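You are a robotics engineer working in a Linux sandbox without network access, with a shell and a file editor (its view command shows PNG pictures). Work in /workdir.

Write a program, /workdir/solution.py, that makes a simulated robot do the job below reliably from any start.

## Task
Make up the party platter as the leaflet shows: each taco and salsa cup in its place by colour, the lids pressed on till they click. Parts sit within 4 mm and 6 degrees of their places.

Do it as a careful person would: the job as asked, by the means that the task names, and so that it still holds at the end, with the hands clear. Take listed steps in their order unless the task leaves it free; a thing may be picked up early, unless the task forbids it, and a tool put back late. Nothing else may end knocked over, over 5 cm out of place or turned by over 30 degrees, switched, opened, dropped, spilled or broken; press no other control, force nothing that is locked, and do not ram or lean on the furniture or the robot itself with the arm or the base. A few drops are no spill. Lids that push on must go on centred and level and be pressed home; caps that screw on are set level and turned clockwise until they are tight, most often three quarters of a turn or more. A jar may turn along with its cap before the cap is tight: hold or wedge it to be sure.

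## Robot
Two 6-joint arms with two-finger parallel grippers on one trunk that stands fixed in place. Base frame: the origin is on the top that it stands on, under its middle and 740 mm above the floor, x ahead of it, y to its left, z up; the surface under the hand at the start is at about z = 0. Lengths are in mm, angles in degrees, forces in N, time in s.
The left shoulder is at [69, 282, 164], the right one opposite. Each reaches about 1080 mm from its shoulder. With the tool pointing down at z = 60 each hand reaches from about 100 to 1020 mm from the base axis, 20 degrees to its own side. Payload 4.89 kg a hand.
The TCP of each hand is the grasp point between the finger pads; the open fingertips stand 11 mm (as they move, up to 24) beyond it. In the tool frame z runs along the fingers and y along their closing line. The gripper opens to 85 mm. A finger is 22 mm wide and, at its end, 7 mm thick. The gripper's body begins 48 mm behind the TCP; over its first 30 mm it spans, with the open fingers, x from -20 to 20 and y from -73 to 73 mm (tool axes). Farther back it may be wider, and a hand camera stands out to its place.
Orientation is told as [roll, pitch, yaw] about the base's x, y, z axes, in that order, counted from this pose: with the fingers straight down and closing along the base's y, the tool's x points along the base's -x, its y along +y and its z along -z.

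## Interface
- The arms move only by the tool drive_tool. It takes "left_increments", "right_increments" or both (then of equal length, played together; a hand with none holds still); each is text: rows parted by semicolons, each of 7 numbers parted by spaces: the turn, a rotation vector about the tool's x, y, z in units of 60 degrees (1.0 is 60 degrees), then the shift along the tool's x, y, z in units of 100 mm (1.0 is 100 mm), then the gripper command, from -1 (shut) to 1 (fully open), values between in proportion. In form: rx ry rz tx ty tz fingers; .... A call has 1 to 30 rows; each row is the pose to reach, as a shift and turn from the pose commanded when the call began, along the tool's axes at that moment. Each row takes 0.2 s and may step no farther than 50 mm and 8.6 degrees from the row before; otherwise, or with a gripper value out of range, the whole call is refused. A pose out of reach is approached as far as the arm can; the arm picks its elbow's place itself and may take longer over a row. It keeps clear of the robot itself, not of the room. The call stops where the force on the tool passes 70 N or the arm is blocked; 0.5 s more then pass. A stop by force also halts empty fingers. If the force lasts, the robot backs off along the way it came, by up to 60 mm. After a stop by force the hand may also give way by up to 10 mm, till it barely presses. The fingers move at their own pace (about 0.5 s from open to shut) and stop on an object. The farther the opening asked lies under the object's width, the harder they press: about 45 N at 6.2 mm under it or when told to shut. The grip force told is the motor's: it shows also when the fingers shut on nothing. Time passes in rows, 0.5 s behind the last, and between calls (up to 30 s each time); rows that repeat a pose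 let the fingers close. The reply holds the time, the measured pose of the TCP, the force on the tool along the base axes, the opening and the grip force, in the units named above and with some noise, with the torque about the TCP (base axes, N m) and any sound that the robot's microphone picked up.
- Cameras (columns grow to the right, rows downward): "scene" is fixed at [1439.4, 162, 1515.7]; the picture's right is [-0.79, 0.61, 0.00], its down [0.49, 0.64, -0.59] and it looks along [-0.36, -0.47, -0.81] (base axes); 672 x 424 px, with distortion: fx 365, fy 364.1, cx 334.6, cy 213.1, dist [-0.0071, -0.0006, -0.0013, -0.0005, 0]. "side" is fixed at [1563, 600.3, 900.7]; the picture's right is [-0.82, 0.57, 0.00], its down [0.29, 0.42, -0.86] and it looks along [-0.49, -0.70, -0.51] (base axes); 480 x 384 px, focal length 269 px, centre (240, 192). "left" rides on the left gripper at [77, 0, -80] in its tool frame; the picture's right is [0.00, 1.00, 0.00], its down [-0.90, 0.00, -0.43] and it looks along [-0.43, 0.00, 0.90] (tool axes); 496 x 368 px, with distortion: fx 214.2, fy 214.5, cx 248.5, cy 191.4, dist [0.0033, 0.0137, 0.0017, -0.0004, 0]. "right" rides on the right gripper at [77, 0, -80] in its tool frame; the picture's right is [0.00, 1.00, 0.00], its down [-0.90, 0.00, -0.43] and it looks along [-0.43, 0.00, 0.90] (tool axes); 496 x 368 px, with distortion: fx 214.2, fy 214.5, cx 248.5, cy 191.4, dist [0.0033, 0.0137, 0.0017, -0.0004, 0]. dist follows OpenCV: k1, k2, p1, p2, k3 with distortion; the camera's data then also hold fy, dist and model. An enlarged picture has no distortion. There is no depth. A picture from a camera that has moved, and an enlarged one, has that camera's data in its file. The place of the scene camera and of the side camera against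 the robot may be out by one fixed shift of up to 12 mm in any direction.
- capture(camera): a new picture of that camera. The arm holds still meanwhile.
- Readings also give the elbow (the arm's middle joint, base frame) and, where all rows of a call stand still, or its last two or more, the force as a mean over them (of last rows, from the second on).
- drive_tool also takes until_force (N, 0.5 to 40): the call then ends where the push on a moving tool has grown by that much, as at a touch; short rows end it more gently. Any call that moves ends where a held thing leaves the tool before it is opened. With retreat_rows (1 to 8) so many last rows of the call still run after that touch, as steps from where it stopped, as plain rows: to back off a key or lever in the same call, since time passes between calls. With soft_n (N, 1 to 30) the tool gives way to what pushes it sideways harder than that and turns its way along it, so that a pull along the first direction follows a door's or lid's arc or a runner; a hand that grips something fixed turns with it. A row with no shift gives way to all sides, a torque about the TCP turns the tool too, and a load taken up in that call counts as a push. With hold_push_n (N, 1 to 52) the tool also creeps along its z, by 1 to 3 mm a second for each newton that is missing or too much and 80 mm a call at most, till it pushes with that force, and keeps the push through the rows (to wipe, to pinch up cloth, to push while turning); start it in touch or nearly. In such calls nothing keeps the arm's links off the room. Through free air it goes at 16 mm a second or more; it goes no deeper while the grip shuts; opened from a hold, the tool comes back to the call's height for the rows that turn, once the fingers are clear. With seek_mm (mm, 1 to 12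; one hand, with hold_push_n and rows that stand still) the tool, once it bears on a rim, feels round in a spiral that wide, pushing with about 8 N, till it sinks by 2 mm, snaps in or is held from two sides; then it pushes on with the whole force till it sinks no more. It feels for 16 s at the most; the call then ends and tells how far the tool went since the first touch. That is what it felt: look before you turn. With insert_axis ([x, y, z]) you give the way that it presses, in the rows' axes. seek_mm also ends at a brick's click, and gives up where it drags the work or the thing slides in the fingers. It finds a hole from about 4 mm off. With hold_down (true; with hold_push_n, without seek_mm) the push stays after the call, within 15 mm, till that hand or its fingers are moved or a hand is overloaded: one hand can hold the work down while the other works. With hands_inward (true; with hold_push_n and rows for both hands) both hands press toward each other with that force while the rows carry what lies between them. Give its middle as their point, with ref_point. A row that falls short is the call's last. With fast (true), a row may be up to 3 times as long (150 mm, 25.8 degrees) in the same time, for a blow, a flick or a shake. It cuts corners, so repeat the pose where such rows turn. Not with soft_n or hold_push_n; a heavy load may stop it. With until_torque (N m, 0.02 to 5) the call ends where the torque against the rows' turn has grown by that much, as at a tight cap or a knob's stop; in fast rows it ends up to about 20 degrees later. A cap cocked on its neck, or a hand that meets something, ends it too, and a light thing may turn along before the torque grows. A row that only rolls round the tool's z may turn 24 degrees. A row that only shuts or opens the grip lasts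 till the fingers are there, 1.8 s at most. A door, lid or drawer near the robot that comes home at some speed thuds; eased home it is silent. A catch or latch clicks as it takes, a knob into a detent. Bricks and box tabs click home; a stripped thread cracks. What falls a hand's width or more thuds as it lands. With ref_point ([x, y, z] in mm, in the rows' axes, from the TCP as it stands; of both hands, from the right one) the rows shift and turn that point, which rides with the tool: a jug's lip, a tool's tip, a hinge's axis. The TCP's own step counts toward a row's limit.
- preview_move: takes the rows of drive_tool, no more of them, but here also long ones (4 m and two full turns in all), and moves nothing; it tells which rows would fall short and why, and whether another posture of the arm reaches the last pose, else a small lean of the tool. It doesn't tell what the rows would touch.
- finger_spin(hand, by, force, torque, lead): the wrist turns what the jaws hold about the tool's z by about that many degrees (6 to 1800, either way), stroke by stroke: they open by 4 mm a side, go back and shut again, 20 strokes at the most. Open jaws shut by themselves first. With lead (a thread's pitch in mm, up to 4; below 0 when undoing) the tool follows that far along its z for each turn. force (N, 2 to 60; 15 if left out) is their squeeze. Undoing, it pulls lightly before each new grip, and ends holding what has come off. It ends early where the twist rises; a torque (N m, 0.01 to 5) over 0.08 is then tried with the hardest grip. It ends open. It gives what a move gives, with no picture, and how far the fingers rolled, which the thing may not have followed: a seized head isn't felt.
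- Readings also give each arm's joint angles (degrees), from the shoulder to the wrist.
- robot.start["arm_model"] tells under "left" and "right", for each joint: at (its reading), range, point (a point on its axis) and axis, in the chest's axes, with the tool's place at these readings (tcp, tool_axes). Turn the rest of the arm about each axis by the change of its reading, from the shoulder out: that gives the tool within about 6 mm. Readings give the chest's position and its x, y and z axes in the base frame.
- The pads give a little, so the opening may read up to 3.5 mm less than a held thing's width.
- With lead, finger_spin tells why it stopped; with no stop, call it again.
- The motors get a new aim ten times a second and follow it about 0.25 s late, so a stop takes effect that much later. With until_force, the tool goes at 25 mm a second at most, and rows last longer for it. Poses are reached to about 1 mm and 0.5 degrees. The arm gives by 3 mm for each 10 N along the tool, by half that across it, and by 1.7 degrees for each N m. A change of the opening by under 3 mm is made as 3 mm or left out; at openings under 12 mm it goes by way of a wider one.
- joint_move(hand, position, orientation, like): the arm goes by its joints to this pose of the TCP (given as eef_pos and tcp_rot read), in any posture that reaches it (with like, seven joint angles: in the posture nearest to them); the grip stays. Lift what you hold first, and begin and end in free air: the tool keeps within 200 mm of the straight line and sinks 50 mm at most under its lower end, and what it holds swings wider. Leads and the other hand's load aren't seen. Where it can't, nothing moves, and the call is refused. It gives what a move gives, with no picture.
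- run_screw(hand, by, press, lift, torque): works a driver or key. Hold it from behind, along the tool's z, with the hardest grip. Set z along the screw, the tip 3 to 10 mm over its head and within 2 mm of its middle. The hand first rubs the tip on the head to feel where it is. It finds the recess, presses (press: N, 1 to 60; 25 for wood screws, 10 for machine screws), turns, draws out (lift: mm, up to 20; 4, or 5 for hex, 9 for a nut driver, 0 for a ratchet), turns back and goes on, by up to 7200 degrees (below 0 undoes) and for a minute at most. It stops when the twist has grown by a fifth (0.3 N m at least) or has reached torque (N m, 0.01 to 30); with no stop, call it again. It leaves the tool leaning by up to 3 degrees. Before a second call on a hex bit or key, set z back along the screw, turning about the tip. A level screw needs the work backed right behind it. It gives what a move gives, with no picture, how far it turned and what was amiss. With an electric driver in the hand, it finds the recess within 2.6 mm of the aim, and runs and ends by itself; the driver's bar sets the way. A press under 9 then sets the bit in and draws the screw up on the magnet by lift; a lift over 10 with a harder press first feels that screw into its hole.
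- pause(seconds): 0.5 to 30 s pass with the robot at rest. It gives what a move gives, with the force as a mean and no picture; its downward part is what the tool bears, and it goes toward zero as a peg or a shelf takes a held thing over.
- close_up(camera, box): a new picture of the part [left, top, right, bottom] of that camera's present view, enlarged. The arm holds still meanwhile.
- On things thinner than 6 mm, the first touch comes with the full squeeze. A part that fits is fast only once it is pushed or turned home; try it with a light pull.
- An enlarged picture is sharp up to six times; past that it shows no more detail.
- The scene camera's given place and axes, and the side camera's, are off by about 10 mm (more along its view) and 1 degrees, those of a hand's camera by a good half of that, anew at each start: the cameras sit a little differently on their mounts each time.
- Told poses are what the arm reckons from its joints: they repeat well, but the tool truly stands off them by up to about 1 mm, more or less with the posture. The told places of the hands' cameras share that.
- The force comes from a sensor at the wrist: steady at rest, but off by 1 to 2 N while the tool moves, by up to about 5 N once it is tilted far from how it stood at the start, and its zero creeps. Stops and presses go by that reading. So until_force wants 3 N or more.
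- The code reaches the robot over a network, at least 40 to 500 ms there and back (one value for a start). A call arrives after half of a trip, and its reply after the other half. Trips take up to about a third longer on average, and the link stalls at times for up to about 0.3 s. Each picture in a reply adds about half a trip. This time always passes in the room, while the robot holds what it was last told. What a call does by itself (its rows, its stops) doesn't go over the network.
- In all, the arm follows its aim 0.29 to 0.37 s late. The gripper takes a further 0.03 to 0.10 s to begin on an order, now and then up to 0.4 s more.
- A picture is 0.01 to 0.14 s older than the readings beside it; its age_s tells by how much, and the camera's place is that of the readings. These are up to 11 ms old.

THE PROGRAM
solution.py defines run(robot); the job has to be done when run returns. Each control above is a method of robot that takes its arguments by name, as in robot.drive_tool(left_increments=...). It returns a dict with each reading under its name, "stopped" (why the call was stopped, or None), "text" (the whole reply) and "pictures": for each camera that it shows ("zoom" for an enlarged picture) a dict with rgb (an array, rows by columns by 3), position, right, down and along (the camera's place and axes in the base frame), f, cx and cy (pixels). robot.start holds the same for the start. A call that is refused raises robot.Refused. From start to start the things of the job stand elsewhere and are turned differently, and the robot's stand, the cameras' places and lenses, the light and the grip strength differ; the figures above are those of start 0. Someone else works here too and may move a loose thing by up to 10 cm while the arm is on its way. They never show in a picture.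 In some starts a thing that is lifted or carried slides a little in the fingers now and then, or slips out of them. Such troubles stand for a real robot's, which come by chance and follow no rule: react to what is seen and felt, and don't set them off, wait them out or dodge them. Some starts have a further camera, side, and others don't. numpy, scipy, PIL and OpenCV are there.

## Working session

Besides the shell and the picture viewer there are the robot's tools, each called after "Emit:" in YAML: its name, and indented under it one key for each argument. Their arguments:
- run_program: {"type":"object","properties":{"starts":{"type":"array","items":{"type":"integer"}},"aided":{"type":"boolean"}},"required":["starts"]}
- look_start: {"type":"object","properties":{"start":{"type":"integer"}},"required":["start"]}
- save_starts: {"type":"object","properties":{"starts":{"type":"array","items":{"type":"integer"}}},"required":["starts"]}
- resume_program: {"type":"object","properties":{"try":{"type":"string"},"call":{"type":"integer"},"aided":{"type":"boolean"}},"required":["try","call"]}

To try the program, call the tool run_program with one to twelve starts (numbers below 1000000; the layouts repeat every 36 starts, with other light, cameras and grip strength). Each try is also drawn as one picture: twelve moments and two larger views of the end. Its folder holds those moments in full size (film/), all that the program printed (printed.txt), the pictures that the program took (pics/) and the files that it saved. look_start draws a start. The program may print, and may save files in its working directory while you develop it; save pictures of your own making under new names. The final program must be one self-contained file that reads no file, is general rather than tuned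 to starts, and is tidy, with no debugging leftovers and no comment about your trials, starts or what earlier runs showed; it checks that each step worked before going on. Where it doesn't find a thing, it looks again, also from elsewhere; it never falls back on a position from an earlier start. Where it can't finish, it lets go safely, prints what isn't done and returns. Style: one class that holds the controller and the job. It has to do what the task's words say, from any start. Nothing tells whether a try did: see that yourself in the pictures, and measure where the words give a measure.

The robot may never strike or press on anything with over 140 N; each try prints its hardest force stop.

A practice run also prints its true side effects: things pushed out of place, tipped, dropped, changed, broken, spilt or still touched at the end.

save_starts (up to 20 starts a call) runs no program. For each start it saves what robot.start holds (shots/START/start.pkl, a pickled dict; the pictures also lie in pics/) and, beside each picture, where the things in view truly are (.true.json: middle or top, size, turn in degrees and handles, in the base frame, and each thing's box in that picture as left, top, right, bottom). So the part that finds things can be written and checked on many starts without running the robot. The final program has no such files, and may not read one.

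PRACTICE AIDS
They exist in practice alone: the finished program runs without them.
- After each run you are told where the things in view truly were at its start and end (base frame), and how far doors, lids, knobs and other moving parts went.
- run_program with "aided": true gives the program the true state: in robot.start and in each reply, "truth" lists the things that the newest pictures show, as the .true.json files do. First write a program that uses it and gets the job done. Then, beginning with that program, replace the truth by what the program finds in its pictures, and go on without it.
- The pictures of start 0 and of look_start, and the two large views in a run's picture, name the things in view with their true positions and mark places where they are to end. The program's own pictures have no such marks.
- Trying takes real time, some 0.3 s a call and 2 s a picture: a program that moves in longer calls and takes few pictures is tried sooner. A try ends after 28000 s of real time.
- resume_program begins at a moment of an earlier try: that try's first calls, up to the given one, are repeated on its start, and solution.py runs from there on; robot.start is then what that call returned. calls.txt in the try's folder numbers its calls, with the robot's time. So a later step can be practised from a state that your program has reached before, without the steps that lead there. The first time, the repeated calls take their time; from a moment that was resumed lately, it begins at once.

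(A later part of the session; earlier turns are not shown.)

View /workdir/v/a.png

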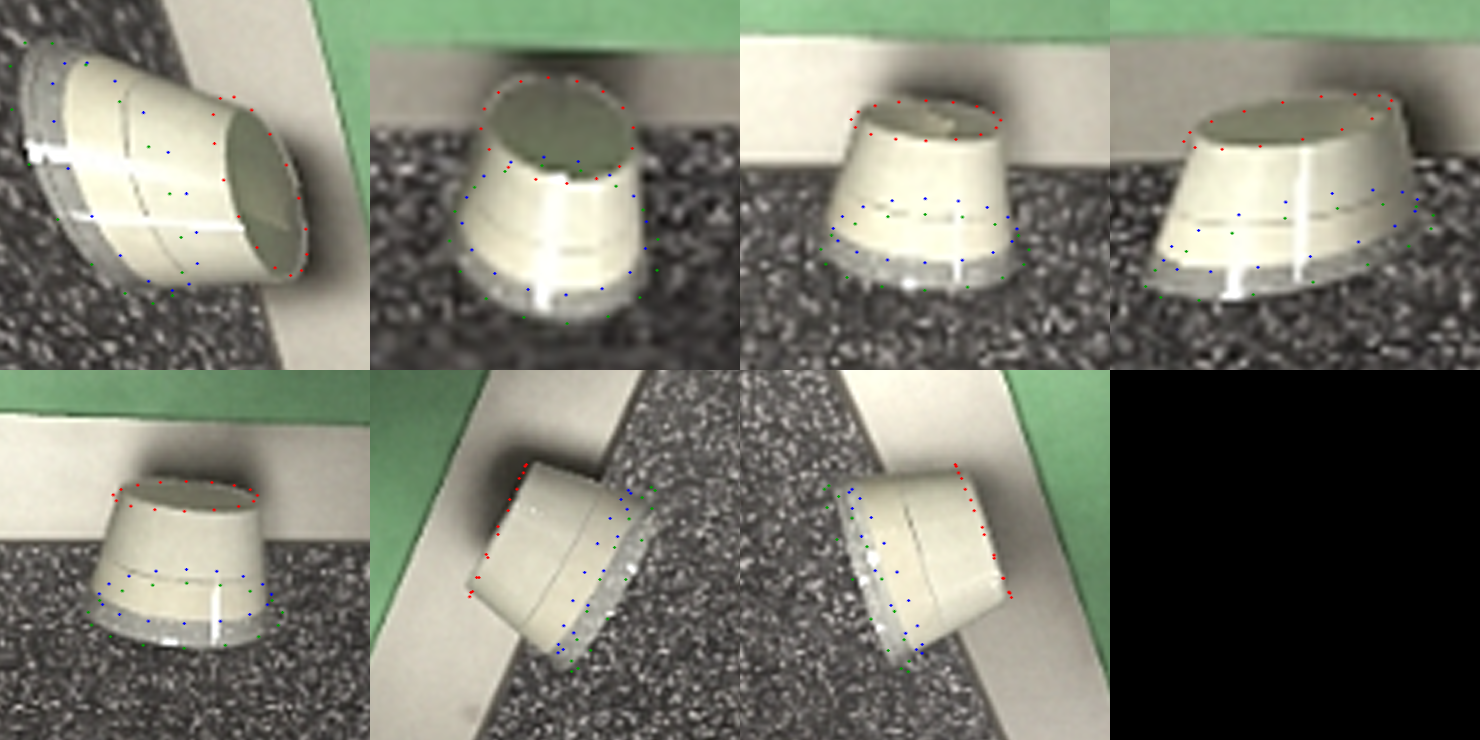

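```bash
cd /workdir; wc -l dev/job.py; sed -n 1,330p dev/job.py
```

```text
1002 dev/job.py
"""Makes up the party platter: six tacos, three salsa cups and their lids.

Both hand cameras are calibrated on the platter, whose labels tell the colour of each place. Parts are
found by fitting their outlines to the pictures. The right hand places everything; a part that it can't
take from straight above is first set down where it can.

Lengths are in mm and angles in degrees. A part's pose is that of the middle of its foot.
"""
from types import SimpleNamespace

import cv2
import numpy as np
from scipy.optimize import linear_sum_assignment
from scipy.spatial.transform import Rotation

UP = np.array([0.0, 0.0, 1.0])
DOWN = np.diag([-1.0, 1.0, -1.0])


def turn(yaw=0.0, pitch=0.0, roll=0.0):
    return Rotation.from_euler("xyz", [roll, pitch, yaw], degrees=True).as_matrix()


def spin(vector):
    return cv2.Rodrigues(np.radians(np.asarray(vector, float)))[0]


def heading(rot):
    return np.degrees(np.arctan2(rot[1, 0], rot[0, 0]))


def tilt(rot):
    return np.degrees(np.arccos(np.clip(rot[2, 2], -1, 1)))


def wrap(angle):
    return (angle + 180) % 360 - 180


def unit(vectors):
    return vectors / (np.linalg.norm(vectors, axis=-1, keepdims=True) + 1e-9)


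def apart(one, other):
    return np.linalg.norm((one - other)[..., :2], axis=-1)


def circle(radius, z, count=48):
    angle = np.linspace(0, 2 * np.pi, count, endpoint=False)
    return np.c_[radius * np.cos(angle), radius * np.sin(angle), np.full(count, z)]


def thing(kind, colour, pos, rot=np.eye(3)):
    return SimpleNamespace(kind=kind, colour=colour, pos=pos, rot=rot, support=0.0, views=[], place=None)


def moved(part, **changes):
    return SimpleNamespace(**{**vars(part), **changes})


def spot(frame, points):
    """Points given in the frame of a thing, in the base frame."""
    return frame.pos + np.asarray(points, float) @ frame.rot.T


def block(x, y, half_x, half_y, top, floor=-np.inf, radius=0):
    """An obstacle with rounded corners; floor is the height at which a part rests on or in it."""
    return SimpleNamespace(middle=(x, y), half=(half_x, half_y), top=top, floor=floor, radius=radius)


def way(start, end, count):
    """Tool poses in even steps, turning so that the wrist never passes through a yaw of 180 degrees."""
    first, last = (Rotation.from_matrix(rot @ DOWN).as_euler("xyz", degrees=True)[::-1] for _, rot in (start, end))
    count = max(count, 1, int(np.ceil(np.abs(last - first).sum() / 7.5)))
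    return [(start[0] + share * (end[0] - start[0]), turn(*(first + share * (last - first))) @ DOWN)
            for share in np.arange(1, count + 1) / count]


def fingertip(opening):
    """How far the fingertips stand beyond the TCP."""
    return np.sqrt(57.15 ** 2 - (opening / 2 - 5) ** 2) - 32.6


def hand_points(opening, tip):
    """Points on the outside of the fingers, the gripper and the camera, in the tool frame."""
    gap = opening / 2
    profile = ((11, gap, tip), (11, gap + 7, tip), (12, gap + 12, tip - 20), (20, gap + 30, tip - 45),
               (20, 73, -48), (38, 38, -78), (45, 45, -150))
    body = [(share * x, side * y, z) for x, y, z in profile for share in (-1, -0.5, 0, 0.5, 1) for side in (-1, 1)]
    return np.array(body + [(x, y, z) for x, z in ((60, -62), (97, -72)) for y in (-22, 0, 22)])


def platter_edges():
    """Points on the edges of the platter's labels, rings and rim, and their normals towards the darker side."""
    points, normals = [], []

    def rectangle(x, y, z, half_x, half_y, along, across, sign):
        for side in (-1, 1):
            points.extend([x + side * half_x, y + share * half_y, z] for share in along)
            points.extend([x + share * half_x, y + side * half_y, z] for share in across)
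            normals.extend([[side * sign, 0, 0]] * len(along) + [[0, side * sign, 0]] * len(across))

    for y in SLOT_YS:
        rectangle(21, y, TRAY_Z, 9, 26, np.linspace(-0.8, 0.8, 7), (-0.5, 0, 0.5), 1)
    for y in RING_YS:
        rectangle(102, y, TRAY_Z, 6.5, 25, np.linspace(-0.8, 0.8, 7), (-0.5, 0, 0.5), 1)
        for radius, sign in ((27.7, 1), (23.7, -1)):
            points.extend(circle(radius, 32, 24) + [RING_X, y, 0])
            normals.extend(sign * circle(1, 0, 24))
    rectangle(0, 0, RIM_Z, 115, 190, np.linspace(-0.95, 0.95, 28), np.linspace(-0.95, 0.95, 20), -1)
    return np.array(points), np.array(normals, float)


def taco_rim():
    """The rim of a shell, which is a disc folded along x."""
    angle = np.radians(np.linspace(0, 180, 49))
    arc = 65.3 * np.sin(angle)
    bend = np.minimum(arc / 9.5, 1.35)
    half_width = 9.7 * np.sin(bend) + (arc - 9.5 * bend) * 0.218
    z = 9.7 * (1 - np.cos(bend)) + (arc - 9.5 * bend) * 0.95
    return np.concatenate([np.c_[65.8 * np.cos(angle), side * half_width, z] for side in (-1, 1)])


# The platter and the station round it, from the platter's middle; heights are from the table.
BOARD_Z, TRAY_Z, RIM_Z = 12.0, 18.4, 23.7
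SLOT_X, SLOT_YS, SLOT_Z = -43.0, (-150, -90, -30, 30, 90, 150), 21.0
RING_X, RING_YS, RING_Z = 64.0, (-100, 0, 100), 19.0
LID_Z = 48.0
PLATTER_POINTS, PLATTER_NORMALS = platter_edges()
PLATTER_BLOCKS = ([block(0, 0, 115, 190, TRAY_Z, TRAY_Z), block(SLOT_X, 0, 50, 182, 61.5, SLOT_Z)]
                  + [block(side * 113, 0, 2, 190, RIM_Z) for side in (-1, 1)]
                  + [block(0, side * 188, 115, 2, RIM_Z) for side in (-1, 1)]
                  + [block(RING_X, y, 0, 0, 32, RING_Z, 28) for y in RING_YS])
STATION_BLOCKS = ([block(-60, 0, 270, 390, BOARD_Z, BOARD_Z)]
                  + [block(-25, side * 305, 92, 50, 55.5, 14) for side in (-1, 1)]
                  + [block(-138 - 15.3 * step, 0, 8, 210, 38.5 + 26.5 * step) for step in range(10)])
LEAFLET_TOP = [(-283.5, y, 277) for y in range(-210, 211, 10)]
RAIL_SLOTS = [(x, side * 305, 14) for x in (-85, -25, 35) for side in (-1, 1)]
BOARD_SPOTS = [(x, y, BOARD_Z) for x in (155, 172) for y in range(-300, 301, 20)]

# Tool poses over the station as x, y, z, yaw and pitch.
CALIBRATION_POSES = [(0, 0, 210, 0, 0), (60, -60, 150, -90, 0), (60, 0, 170, 0, 25), (60, 40, 150, 90, 0), (40, 0, 170, 160, 0)]
SURVEY_POSES = {"left": [(130, 330, 240, 0, 0), (30, 490, 240, 0, 0)],
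                "right": [(-25, 280, 220, 90, 0), (100, 130, 240, 0, 0), (100, -60, 240, 155, 0),
                          (-50, -290, 220, 90, 0), (-60, -320, 240, 0, 0), (100, -250, 240, 0, -8)]}
# The same in the base frame.
PLATTER_LOOKOUTS = [(540, -100, 300, 0, 0), (540, -300, 300, 0, 0), (540, 60, 300, 0, 0), (480, -100, 260, 45, 0)]
LEFT_CALIBRATION_POSES = [(600, 130, 170, -90, 0), (560, 120, 190, -90, -15), (600, 110, 200, 0, 10), (620, 130, 170, -150, 0)]
PARKING_POSES = {"left": (560, 480, 260, 0, 0), "right": (540, -280, 240, 0, 0)}

# For each kind of part: its contours with the tone that is bright inside and their number of samples, the points
# of its body, its opening of the fingers before, in and for the grip, and where along its height the pads bear.
DICE = np.r_[circle(3.25, 0, 12), circle(2.4, 2.2, 8), circle(2.4, -2.2, 8)]
TOMATOES = [(-30, -0.1, 49.8), (-10, -2.5, 52.4), (10, 5.8, 53.6), (30.4, -3.4, 48)]
KINDS = {
    "taco": SimpleNamespace(
        colours=("yellow", "purple", "red"), least_points=130, least_support=0.38,
        contours=[(taco_rim(), None, 120)] + [(DICE + middle, "tomato", 12) for middle in TOMATOES],
        body=np.array([(x, y, 0) for x in range(-66, 67, 12) for y in (-14, 14)]), block=block(0, 0, 50, 4, 62, radius=17),
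        opening=52, width=40, squeeze=35, bearing=52, bite=8, leans=(0,), level=5),
    "cup": SimpleNamespace(
        colours=("red", "green", "white"), least_points=100, least_support=0.4,
        contours=[(circle(23.3, 27.3), None, 64), (circle(26.4, 32.5), "rim", 64)],
        body=np.r_[circle(19, 0, 12), circle(26.4, 33, 12)], block=block(0, 0, 0, 0, 33, LID_Z - RING_Z, 26.5),
        opening=66, width=52, squeeze=47, bearing=31, bite=9, leans=range(-90, 91, 15), level=10),
    "lid": SimpleNamespace(
        colours=(None,), least_points=78, least_support=0.4,
        contours=[(circle(28.6, 4.6), "clear", 48), (circle(28.8, 10.5), "clear", 48)],
        body=circle(29, 0, 12), block=block(0, 0, 0, 0, 12, radius=29),
        opening=70, width=58, squeeze=54, bearing=6, bite=4.5, leans=(0,), level=10),
}

# Tones: the weights of red, green and blue, whether they apply to logarithms, and the contrast of a fair edge.
TONES = {"light": (None, False, 0.1), "yellow": ((0.5, 0, -0.5), False, 0.04), "purple": ((0.5, -1, 0.5), True, 0.025),
         "red": ((1, -1, 0), False, 0.06), "green": ((0, 1, -1), True, 0.06), "white": ((0.4, 0.2, 0.4), False, 0.04),
         "tomato": ((1, -1.3, 0.3), False, 0.06), "rim": ((0.3, 0, 0.7), False, 0.04), "clear": ((0.5, 0, 0.5), False, 0.015)}
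HUES = {"red": -12, "yellow": -76, "green": -108, "purple": 57}

ATTEMPTS = 10
HOVER, LOW = 85, 28
ARM_ROOM = 62


class Setback(Exception):
    """A step that didn't work."""


class PlatterJob:
    def __init__(self, robot):
        self.robot = robot
        self.poses, self.widths, self.openings, self.lenses = {}, {}, {}, {}
        self.clicked = False
        self.note(robot.start)
        for hand in ("left", "right"):
            picture, (pos, rot) = robot.start["pictures"][hand], self.poses[hand]
            self.lenses[hand] = (picture["position"] - pos) @ rot
            self.openings[hand] = 85
        self.mounts = {hand: np.zeros(6) for hand in self.poses}
        self.casts = {hand: np.zeros(3, np.float32) for hand in self.poses}
        self.platter = self.station = self.working = self.load = None
        self.parts, self.places = [], []
        self.surveys = 0

    # Moving

    def note(self, reading):
        self.reading = reading
        self.clicked |= "snap" in str(reading.get("heard"))
        for hand in ("left", "right"):
            self.poses[hand] = np.array(reading[hand + "_eef_pos"], float), turn(*reading[hand + "_tcp_rot"][::-1]) @ DOWN
            self.widths[hand] = reading[hand + "_grip_width"]

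    def drive(self, hand, stops, step=20.0, **options):
        """Moves a hand through some poses, sideways at twice the step; tells whether it stopped at a touch."""
        rows = [self.poses[hand]]
        for stop in stops:
            rows += way(rows[-1], stop, int(np.ceil(np.linalg.norm((stop[0] - rows[-1][0]) * [0.5, 0.5, 1]) / step)))
        for first in range(1, len(rows), 30):
            base, axes = self.poses[hand]
            text = ";".join(" ".join(f"{value:.5f}" for value in (
                *Rotation.from_matrix(axes.T @ rot).as_rotvec(degrees=True) / 60, *(pos - base) @ axes / 100,
                self.openings[hand] / 42.5 - 1)) for pos, rot in rows[first:first + 30])
            self.note(self.robot.drive_tool(**{hand + "_increments": text}, **options))
            stopped = self.reading["stopped"]
            if self.load and ("left the tool" in str(stopped) or not self.gripping(hand)):
                raise Setback("it slipped out of the fingers")
            if stopped and "until_force" not in options:
                raise Setback(stopped)
            if stopped:
                return True
        return False

    def lift(self, hand, by, step=20.0, **options):
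        pos, rot = self.poses[hand]
        return self.drive(hand, [(pos + by * UP, rot)], step, **options)

    def gripping(self, hand):
        return self.reading[hand + "_gripper_force"] > 1.5 and self.widths[hand] > self.openings[hand] + 0.5

    def set_fingers(self, hand, opening):
        """Opens or shuts the fingers and waits till they are there or bear on something."""
        self.openings[hand] = opening
        for _ in range(3):
            self.drive(hand, [self.poses[hand]] * 3)
            if abs(self.widths[hand] - opening) < 1.5 or self.gripping(hand):
                return

    def travel(self, hand, pose):
        """Takes a hand and its load to a pose by way of a height that clears what lies between."""
        if self.working not in (None, hand):
            self.park(self.working)
        self.working = hand
        start, points, height = self.poses[hand], hand_points(self.widths[hand], fingertip(self.widths[hand])), 140
        if self.load:
            body = spot(self.load.grip, KINDS[self.load.kind].body)
            points, height = np.r_[points, body], 56 + body[:, 2].max()
        if self.platter:
            swept = np.concatenate([pos * [1, 1, 0] + points @ rot.T for pos, rot in [start] + way(start, pose, 40)])
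            height = max(height, self.overlap(swept, 10, self.load) + 9)
        raised = [(np.r_[pos[:2], max(pos[2], height)], rot) for pos, rot in (start, pose)]
        self.drive(hand, raised + [pose])
        if np.linalg.norm(self.poses[hand][0] - pose[0]) > 2:
            self.drive(hand, [pose])
        if np.linalg.norm(self.poses[hand][0] - pose[0]) > 6:
            raise Setback("the arm fell short")

    def park(self, hand):
        self.working = None
        self.travel(hand, self.tool_pose(None, *PARKING_POSES[hand]))
        self.working = None

    @staticmethod
    def tool_pose(frame, x, y, z, yaw, pitch):
        pos, rot = np.array([x, y, z], float), turn(yaw, pitch) @ DOWN
        return (spot(frame, pos), frame.rot @ rot) if frame else (pos, rot)

    # Room to move

    def others(self, part):
        return [other for other in self.parts if other is not part]

    def skyline(self, points, margin, parts, level="top"):
        """The height of the tallest thing within margin of each point, of the fixtures and some parts."""
        height = np.zeros(points.shape[:-1])
        blocks = [(self.station, item) for item in STATION_BLOCKS] + [(self.platter, item) for item in PLATTER_BLOCKS]
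        for frame, item in blocks + [(part, KINDS[part.kind].block) for part in parts]:
            local = ((points - frame.pos) @ turn(heading(frame.rot)))[..., :2]
            gap = np.linalg.norm(np.maximum(np.abs(local - item.middle) - item.half, 0), axis=-1)
            height = np.where(gap <= item.radius + margin, np.maximum(height, frame.pos[2] + getattr(item, level)), height)
        return height

    def overlap(self, points, margin, skip):
        """How far a set of points must rise to be above everything within margin of them."""
        return (self.skyline(points, margin, self.others(skip)) - points[..., 2]).max(-1)

    def rest_height(self, part):
        """The height of what a part would rest on where it is."""
        return self.skyline(part.pos, 0, self.parts if part.kind == "lid" else [], "floor")

    def strain(self, hand, pos, rot):
        """A cost for holding the tool in a pose: infinite out of range, high where the upper arm nears the leaflet."""
        side = 1 if hand == "left" else -1
        base = np.array([60, 420 * side, 164])
        wrist = pos - 242 * rot[:, 2] - base
        swing = np.arctan2(wrist[1], wrist[0]) + side * np.arcsin(133.7 / max(np.hypot(*wrist[:2]), 134))
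        ahead, across = turn(np.degrees(swing)).T[:2]
        link = unit(np.cross(rot[:, 2], across))
        out, up = (wrist - 100 * link) @ ahead, (wrist - 100 * link)[2]
        span = np.hypot(out, up)
        if not 200 < span < 800 or side * np.degrees(swing) < (-22 if hand == "left" else -60):
            return np.inf
        if link @ -rot[:, 0] < np.cos(np.radians(171)) or abs(heading(rot @ DOWN)) > 172:
            return np.inf
        slope = np.arctan2(up, out) + np.arccos((425 ** 2 + span ** 2 - 392 ** 2) / (2 * 425 * span))
        edge = spot(self.station, LEAFLET_TOP) - (base - side * 138 * across)
        room = np.linalg.norm(np.cross(edge, np.cos(slope) * ahead + np.sin(slope) * UP), axis=1).min()
        return 4 * max(ARM_ROOM - room, 0) + 30 * max(ARM_ROOM - 8 - room, 0)

    def crowding(self, poses, part):
        """For tool poses at a part: how far each must rise to clear what is there, and a cost for being near it."""
        kind = KINDS[part.kind]
        points = hand_points(kind.opening, fingertip(kind.width))
        points = np.stack([pos + points @ rot.T for pos, rot in poses])
        rise, near = (np.maximum(self.overlap(points, margin, part) + 1.4, 0) for margin in (2.5, 8))
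        return rise, 6 * rise + 40 * np.maximum(rise - 4, 0) + np.minimum(near, 12)

    def plan_grip(self, part, steady=None):
        """The best hand, tool pose and lean against the part; steady is a plan to keep to if it still serves."""
        kind = KINDS[part.kind]
        plans = []
```

```bash
cd /workdir; sed -n 331,660p dev/job.py
```

```text
        for yaw in (0, 180) if part.kind == "taco" else range(0, 360, 15):
            for lean in kind.leans:
                rot = part.rot @ turn(yaw, lean) @ DOWN
                slant = tilt(rot @ DOWN)
                if slant > 46 or abs(rot[2, 1]) > 0.45:
                    continue
                pos = spot(part, kind.bearing * UP) + (kind.bite - fingertip(kind.width)) * rot[:, 2]
                direct = slant < 4 and lean == 0 and (part.kind != "taco" or yaw == 0)
                cost = 0.4 * abs(lean) + 2 * max(-25 - lean, 0) + 0.2 * slant + 40 * abs(rot[2, 1])
                cost += 25 * (not direct) + 0.04 * abs(heading(rot @ DOWN))
                plans.append(SimpleNamespace(pos=pos, rot=rot, lean=lean, direct=direct, cost=cost))
        if not plans:
            raise Setback("it lies so that it can't be gripped")
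        choices = []
        for plan, rise, cost in zip(plans, *self.crowding([(plan.pos, plan.rot) for plan in plans], part)):
            for hand in ("right", "left"):
                strain = max(self.strain(hand, plan.pos + lift * UP, plan.rot) for lift in (0, HOVER))
                kept = steady and steady.hand == hand and np.trace(steady.rot.T @ plan.rot) > 2.985
                choices.append(moved(plan, hand=hand, pos=plan.pos + rise * UP,
                                     cost=plan.cost + cost + strain + 45 * (hand == "left") - 12 * bool(kept)))
        best = min(choices, key=lambda plan: plan.cost)
        if best.cost > 400:
            raise Setback("neither hand can get at it")
        return best

    def plan_rest(self, part, plan, place):
        """Where a held part can be set down for the right hand to take it, and the tool's turn for that."""
        kind, choices = KINDS[part.kind], []
        for pos in spot(self.station, RAIL_SLOTS if part.kind == "taco" else BOARD_SPOTS):
            nearest = min([apart(pos, other.pos) for other in self.others(part)] + [110])
            blocked = nearest < 45 if part.kind == "taco" else self.overlap(pos + kind.body, 10, part) > 1
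            cost = 0.05 * apart(pos, place.pos) + 0.4 * (110 - nearest) + 400 * blocked
            cost += 3 * self.strain("right", pos + (kind.bearing + 15) * UP, DOWN)
            yaws = (-90, 90) if part.kind == "taco" else range(-150, 151, 30)
            rots = [self.station.rot @ turn(yaw, np.clip(plan.lean, -25, 50)) @ DOWN for yaw in yaws]
            poses = [(self.pose_for(part, pos, rot), rot) for rot in rots]
            for (at, rot), crowding in zip(poses, self.crowding(poses, part)[1]):
                strain = max(self.strain(plan.hand, at + lift * UP, rot) for lift in (0, HOVER))
                choices.append((cost + crowding + strain + 0.02 * abs(heading(rot @ DOWN) - heading(plan.rot @ DOWN)), pos, rot))
        return min(choices, key=lambda choice: choice[0])[1:]

    @staticmethod
    def pose_for(part, pos, rot):
        """Where the TCP is when a held part stands at pos with the tool turned by rot."""
        body = spot(part.grip, KINDS[part.kind].body) @ rot.T
        foot = rot @ part.grip.pos
        return pos - np.r_[foot[:2], foot[2] if tilt(rot @ part.grip.rot) < 10 else body[:, 2].min()]

    # Pictures

    def look(self, hand):
        reply = self.robot.capture(camera=hand)
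        self.clicked |= "snap" in str(reply.get("heard"))
        return self.make_view(hand, reply["pictures"][hand])

    def looks(self, hand, frame, poses):
        """Views from those of some poses that the hand can take."""
        views = []
        for pose in (self.tool_pose(frame, *pose) for pose in poses):
            if not self.station or self.strain(hand, *pose) < 25:
                self.travel(hand, pose)
                views.append(self.look(hand))
        return views

    def make_view(self, hand, picture):
        """A picture with its camera's data and a mask of what the fingers leave clear."""
        rgb, rot = picture["rgb"].astype(np.float32), self.poses[hand][1]
        axes = np.stack([picture["right"], picture["down"], picture["along"]], 1)
        view = SimpleNamespace(
            hand=hand, rgb=rgb, log=np.log(rgb + 10) - self.casts[hand], tones={}, clear=np.zeros(rgb.shape[:2], np.uint8),
            position=np.array(picture["position"], float), axes=Rotation.from_matrix(axes).as_matrix(),
            focal=np.array([picture["f"], picture.get("fy", picture["f"])]), centre=np.array([picture["cx"], picture["cy"]]),
            dist=np.array(picture.get("dist", np.zeros(5)), float))
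        self.poses[hand] = view.position - rot @ self.lenses[hand], rot
        view.clear[3:-3, 3:-3] = 1
        gap, tip = self.widths[hand] / 2, fingertip(self.widths[hand])
        profile = ((12, gap - 1.5, tip + 1.5), (12, gap + 9, tip + 1.5), (12, gap - 1.5, tip - 40),
                   (20, gap + 34, tip - 45), (20, 75, -50), (20, gap - 1.5, -50))
        for side in (-1, 1):
            corners = np.array([(end * x, side * y, z) for end in (-1, 1) for x, y, z in profile])
            pixels = self.project(view, self.poses[hand][0] + corners @ rot.T)
            cv2.fillConvexPoly(view.clear, cv2.convexHull(np.int32(pixels)), 0)
        return view

    def camera(self, view, nudge=0):
        """The camera's place and axes, corrected for how it sits on its mount."""
        mount = self.mounts[view.hand] + nudge
        return view.position + view.axes @ mount[:3], view.axes @ spin(mount[3:])

    def project(self, view, points, nudge=0):
        position, axes = self.camera(view, nudge)
        seen = (points - position) @ axes
        flat = seen[..., :2] / np.maximum(seen[..., 2:], 1)
        x, y = flat[..., 0], flat[..., 1]
        k1, k2, p1, p2, k3 = view.dist
        r2 = np.minimum(x * x + y * y, 3)
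        scale = 1 + r2 * (k1 + r2 * (k2 + r2 * k3))
        cross = np.clip(2 * x * y, -3, 3)
        bent = np.stack([x * scale + p1 * cross + p2 * (r2 + 2 * np.minimum(x * x, 3)),
                         y * scale + p2 * cross + p1 * (r2 + 2 * np.minimum(y * y, 3))], -1)
        return np.clip(view.centre + view.focal * bent, -5000, 5000)

    @staticmethod
    def scale(view, part):
        """Pixels to the millimetre where a part is."""
        return view.focal[0] / max((part.pos + 20 * UP - view.position) @ view.axes[:, 2], 60)

    @staticmethod
    def sample(image, pixels, how=cv2.INTER_LINEAR):
        grid = np.atleast_2d(pixels[..., 0]).astype(np.float32), np.atleast_2d(pixels[..., 1]).astype(np.float32)
        return cv2.remap(image, *grid, how).reshape(pixels.shape[:-1] + image.shape[2:])

    def in_clear(self, view, pixels):
        return self.sample(view.clear, pixels, cv2.INTER_NEAREST) > 0

    def flatten(self, view, image, z, cell, half=330):
        """An image laid on the level plane at height z, what is clear of it, and the plane's points."""
        position, axes = self.camera(view)
        middle = position + axes[:, 2] * min((z - position[2]) / min(axes[2, 2], -0.3), 400)
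        half = np.clip(1.5 * (position[2] - z), 80, half)
        steps = np.arange(-half, half, cell)
        grid = np.stack(np.meshgrid(middle[0] + steps, middle[1] + steps, [z], indexing="ij"), -1)[:, :, 0]
        pixels = self.project(view, grid)
        return self.sample(image, pixels), cv2.erode(np.uint8(self.in_clear(view, pixels)), np.ones((5, 5))), grid

    def tone(self, view, name):
        """A grey image in which the named kind of surface is bright."""
        if name not in view.tones:
            weights, logarithmic, _ = TONES[name]
            colours = view.log if logarithmic else view.rgb * np.exp(-self.casts[view.hand]) / 150
            image = colours @ np.float32(weights) if weights else view.rgb.max(2) / 150
            view.tones[name] = cv2.GaussianBlur(image, (0, 0), 0.7)
        return view.tones[name]

    def tint(self, view, pixels):
        """The middle tint (red and blue against green) at some pixels; None if they are hidden."""
        values = self.sample(view.log, pixels)[self.in_clear(view, pixels)]
        return np.median(values[:, ::2] - values[:, 1:2], 0) if len(values) >= min(len(pixels) / 2, 40) else None

    # Fitting outlines to pictures

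    def outlines(self, view, part):
        """For each contour of a part: its points, their pixels, their normals there and its tone."""
        if part.kind == "platter":
            points, normals = spot(part, PLATTER_POINTS), PLATTER_NORMALS @ part.rot.T
            keep = (((self.camera(view)[0] - points) * normals).sum(1) > 0) | (PLATTER_POINTS[:, 2] != RIM_Z)
            pixels = self.project(view, points)
            across = unit((self.project(view, points + np.cross(UP, normals)) - pixels)[:, ::-1] * [1, -1])
            across *= np.sign(((self.project(view, points + normals) - pixels) * across).sum(1))[:, None]
            yield PLATTER_POINTS[keep], pixels[keep], across[keep], "light"
            return
        for shape, tone, count in KINDS[part.kind].contours:
            pixels = self.project(view, spot(part, shape))
            hull = cv2.convexHull(np.float32(pixels), returnPoints=False)[:, 0]
            hull = np.r_[hull, hull[0]]
            length = np.r_[0, np.cumsum(np.linalg.norm(np.diff(pixels[hull], axis=0), axis=1))]
            marks = np.linspace(0, length[-1], count, endpoint=False)
            points = np.stack([np.interp(marks, length, shape[hull, axis]) for axis in range(3)], 1)
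            pixels = self.project(view, spot(part, points))
            along = np.roll(pixels, -1, 0) - np.roll(pixels, 1, 0)
            yield points, pixels, unit(along[:, ::-1] * [1, -1]), tone or part.colour

    def edges(self, view, part, reach):
        """A part's points in view, the edge found beside each one, its normal, its strength and its distance."""
        found = []
        reach = max(1.5, reach * self.scale(view, part))
        for points, pixels, normals, tone in self.outlines(view, part):
            steps = np.arange(-reach - 0.75, reach + 0.76, 0.25)
            line, along = pixels[:, None] + steps[:, None] * normals[:, None], normals[:, None, ::-1] * [1, -1]
            left, centre, right = self.sample(self.tone(view, tone), np.concatenate([line - along, line, line + along]),
                                              cv2.INTER_CUBIC).reshape(3, *line.shape[:2])
            values = (left + centre + right) / 3
            drop, steps = values[:, :-4] - values[:, 4:], steps[3:-3]
            straight = np.exp(-((left - right)[:, 3:-3] / (0.9 * np.abs(drop[:, 1:-1]) + 1e-6)) ** 2)
            if tone == "clear":
                drop = np.maximum(drop, -0.5 * drop)
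            before, middle, after = drop[:, :-2], drop[:, 1:-1], drop[:, 2:]
            peak = (middle > before) & (middle >= after) & (middle > 0)
            strength = peak * straight * np.abs(middle) / (np.abs(middle) + TONES[tone][2])
            best = (strength * np.exp(-0.5 * (steps / reach) ** 2)).argmax(1)
            pick = np.arange(len(best)), best
            bend = np.minimum(before[pick] + after[pick] - 2 * middle[pick], -1e-6)
            offset = steps[best] + np.clip((before[pick] - after[pick]) / bend, -1, 1) / 8
            keep = self.in_clear(view, pixels)
            found.append([item[keep] for item in (points, pixels + offset[:, None] * normals, normals, strength[pick], offset)])
        return [np.concatenate(items) for items in zip(*found)]

    def support(self, view, part):
        """The share of a part's outline that a view bears out."""
        *_, strength, offset = self.edges(view, part, 2)
        borne = np.minimum(1.8 * strength, 1) * np.exp(-(offset / max(1, 0.7 * self.scale(view, part))) ** 2)
        return borne.sum() / max(len(offset), 150 if part.kind == "platter" else KINDS[part.kind].least_points)

    def fit(self, views, part, give, reaches=(4, 3, 2, 1.5, 1), mount_give=(0,) * 6, seen=None):
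        """A copy of a part, moved until its outline lies on the edges in the views.

        give is how far it may be expected to shift along and turn about its own axes; with mount_give the
        camera's mount is corrected too. seen holds edges to begin with, if they have been found already.
        """
        start, give = part, np.r_[give, mount_give].astype(float)
        free, change, applied = np.flatnonzero(give), np.zeros(12), np.zeros(6)

        def changed(change):
            return moved(start, pos=spot(start, change[:3]), rot=start.rot @ spin(change[3:6]))

        def misses(change):
            trial = changed(change)
            return np.concatenate([((self.project(view, spot(trial, points), change[6:] - applied) - found) * normals).sum(1)
                                   for view, (points, found, normals, _, _) in zip(views, edges)])

        for reach in reaches:
            edges, seen = seen or [self.edges(view, part, reach) for view in views], None
            strength = np.concatenate([edge[3] for edge in edges])
            miss, prior = misses(change), give[free] ** -2
            slope = np.stack([misses(change + 0.05 * np.eye(12)[index]) - miss for index in free], 1) / 0.05
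            for _ in range(4):
                weight = strength ** 2 / (1 + (miss / (0.15 + 0.25 * reach * max(1, self.scale(views[-1], part)))) ** 2)
                step = np.linalg.solve(slope.T @ (weight[:, None] * slope) + np.diag(prior),
                                       slope.T @ (weight * miss) + prior * change[free])
                change[free] -= step
                miss = miss - slope @ step
            part = changed(change)
            self.mounts[views[0].hand] += change[6:] - applied
            applied = change[6:].copy()
        return moved(part, support=np.mean(sorted(self.support(view, part) for view in views)[-2:]))

    def slide(self, view, part, radius):
        """A copy of a part, shifted sideways to where its outline meets the most edges."""
        steps = np.linspace(-radius, radius, 17)
        shifts = np.array([(x, y, 0) for x in steps for y in steps])
        score = -0.1 * np.linalg.norm(shifts, axis=1) / radius
        moves = self.project(view, part.pos + shifts) - self.project(view, part.pos)
        width = max(1.0, 0.7 * np.linalg.norm(moves[1] - moves[0]))
        for _, pixels, normals, tone in self.outlines(view, part):
            at, image = pixels + moves[:, None], self.tone(view, tone)
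            drop = self.sample(image, at - width * normals) - self.sample(image, at + width * normals)
            drop = np.maximum(drop, -0.5 * drop if tone == "clear" else 0)
            score += (drop / (drop + 3 * TONES[tone][2]) * self.in_clear(view, at)).mean(1)
        return moved(part, pos=part.pos + shifts[score.argmax()])

    # Finding the platter

    def spot_platter(self, view, near=None):
        """The platter's pose as one view shows it: anywhere, or close to a pose known already."""
        cell, sights = 2.5, []
        for lift in (-12, 0, 12):
            light, clear, grid = self.flatten(view, self.tone(view, "light"), RIM_Z + lift, cell, 420)
            slope = np.stack(np.gradient(cv2.GaussianBlur(light, (0, 0), 1.0)), -1) * clear[..., None]
            slope /= np.linalg.norm(slope, axis=-1, keepdims=True) + 0.06
            slope = cv2.copyMakeBorder(slope, 100, 100, 100, 100, cv2.BORDER_CONSTANT)
            matches = []
            for yaw in [heading(near.rot)] if near else range(-39, 40, 3):
                stencil = np.zeros((201, 201, 2), np.float32)
                cells = np.int32(np.round(PLATTER_POINTS @ turn(yaw).T / cell)) + 100
                np.add.at(stencil, (cells[:, 0], cells[:, 1]), -(PLATTER_NORMALS @ turn(yaw).T)[:, :2])
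                match = cv2.matchTemplate(slope, stencil, cv2.TM_CCORR) * (apart(grid, near.pos) < 28 if near else 1)
                matches.append((match.max(), yaw, np.unravel_index(match.argmax(), match.shape)))
            _, yaw, index = max(matches)
            guess = thing("platter", None, grid[index] - RIM_Z * UP, turn(yaw))
            sights.append(self.fit([view], guess, [20, 20, 10, 1, 1, 5], (5, 4, 3, 2, 1.5)))
        return max(sights, key=lambda sight: sight.support)

    def find_platter(self):
        """The platter's rough pose, from the first lookout that shows it."""
        for lookout in PLATTER_LOOKOUTS:
            self.travel("right", self.tool_pose(None, *lookout))
            sight = self.spot_platter(self.look("right"))
            if sight.support > 0.45:
                return thing("platter", None, sight.pos * [1, 1, 0], turn(heading(sight.rot)))
        raise Setback("the platter wasn't found")

    def calibrate(self, views, give):
        """Corrects a camera's mount and white balance from its views of the platter; returns the platter's pose."""
        sights = [self.spot_platter(view, self.platter) for view in views]
        least = 0.8 * max([sight.support for sight in sights] + [0.55])
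        good = [(view, self.edges(view, sight, 1.5)) for view, sight in zip(views, sights) if sight.support >= least]
        if len(good) < 2:
            raise Setback("the platter didn't show well enough to calibrate a camera")
        shown, seen = zip(*good)
        platter = self.fit(shown, self.platter, give, (40, 3, 2, 1.5, 1.5), [8, 8, 12, 1, 1, 1], seen)
        steel = spot(platter, [(x, y, 45) for x in range(-80, 0, 10) for y in range(-160, 161, 7)])
        tints = [self.tint(view, self.project(view, steel)) for view in shown]
        cast = np.insert(np.median([tint for tint in tints if tint is not None], 0), 1, 0).astype(np.float32)
        self.casts[views[0].hand] += cast
        for view in views:
            view.log -= cast
        return platter

    def read_labels(self, views, labels, colours):
        """Shares out the colours among the labels, each given as points on it."""
        likeness = np.zeros((len(labels), len(colours)))
        for row, points in enumerate(labels):
            tints = [self.tint(view, self.project(view, spot(self.platter, points))) for view in views]
            tint = max((tint for tint in tints if tint is not None), key=np.linalg.norm, default=np.zeros(2))
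            likeness[row] = [tint @ turn(HUES[name])[:2, 0] if name in HUES else 0 for name in colours]
        return [colours[column] for column in linear_sum_assignment(likeness, maximize=True)[1]]

    def set_up(self):
        """Finds the platter, calibrates both cameras on it and lists its places in the leaflet's order."""
        self.park("left")
        self.platter = self.station = self.find_platter()
        views = self.looks("right", self.platter, CALIBRATION_POSES)
        self.platter = self.station = self.calibrate(views, [20, 20, 0, 0, 0, 5])
        self.calibrate(self.looks("left", None, LEFT_CALIBRATION_POSES), [0.5, 0.5, 0, 0, 0, 0.1])
        tacos = self.read_labels(views, [[(x, y + step, TRAY_Z) for x in (27, 28) for step in range(-20, 21, 4)] for y in SLOT_YS],
                                 KINDS["taco"].colours * 2)
        cups = self.read_labels(views, [[(x, y + end, TRAY_Z) for x in range(98, 107) for end in (-22, 22)] for y in RING_YS],
                                KINDS["cup"].colours)
        listed = ([("taco", colour, (SLOT_X, y, SLOT_Z)) for colour, y in zip(tacos, SLOT_YS)]
                  + [("cup", colour, (RING_X, y, RING_Z)) for colour, y in zip(cups, RING_YS)]
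                  + [("lid", None, (RING_X, y, LID_Z)) for y in RING_YS])
        self.places = [SimpleNamespace(kind=kind, colour=colour, offset=offset, pos=spot(self.platter, offset))
                       for kind, colour, offset in listed]

    def platter_stays(self, view):
        """Whether a view shows the platter where it was."""
        sight = self.fit([view], self.platter, [5, 5, 0, 0, 0, 1])
        return sight.support > 0.14 and apart(sight.pos, self.platter.pos) < 3

    def follow_platter(self):
        """Measures the platter afresh; its places and what is in them go with it."""
        rough = self.find_platter()
        platter = self.fit(self.looks("right", rough, CALIBRATION_POSES[:3]), rough, [10, 10, 0, 0, 0, 3])
        for item in self.places + [part for part in self.parts if part.place]:
            item.pos = spot(platter, (item.pos - self.platter.pos) @ self.platter.rot)
        for part in (part for part in self.parts if part.place):
            part.rot = platter.rot @ self.platter.rot.T @ part.rot
        self.platter = platter

    # Finding parts
```

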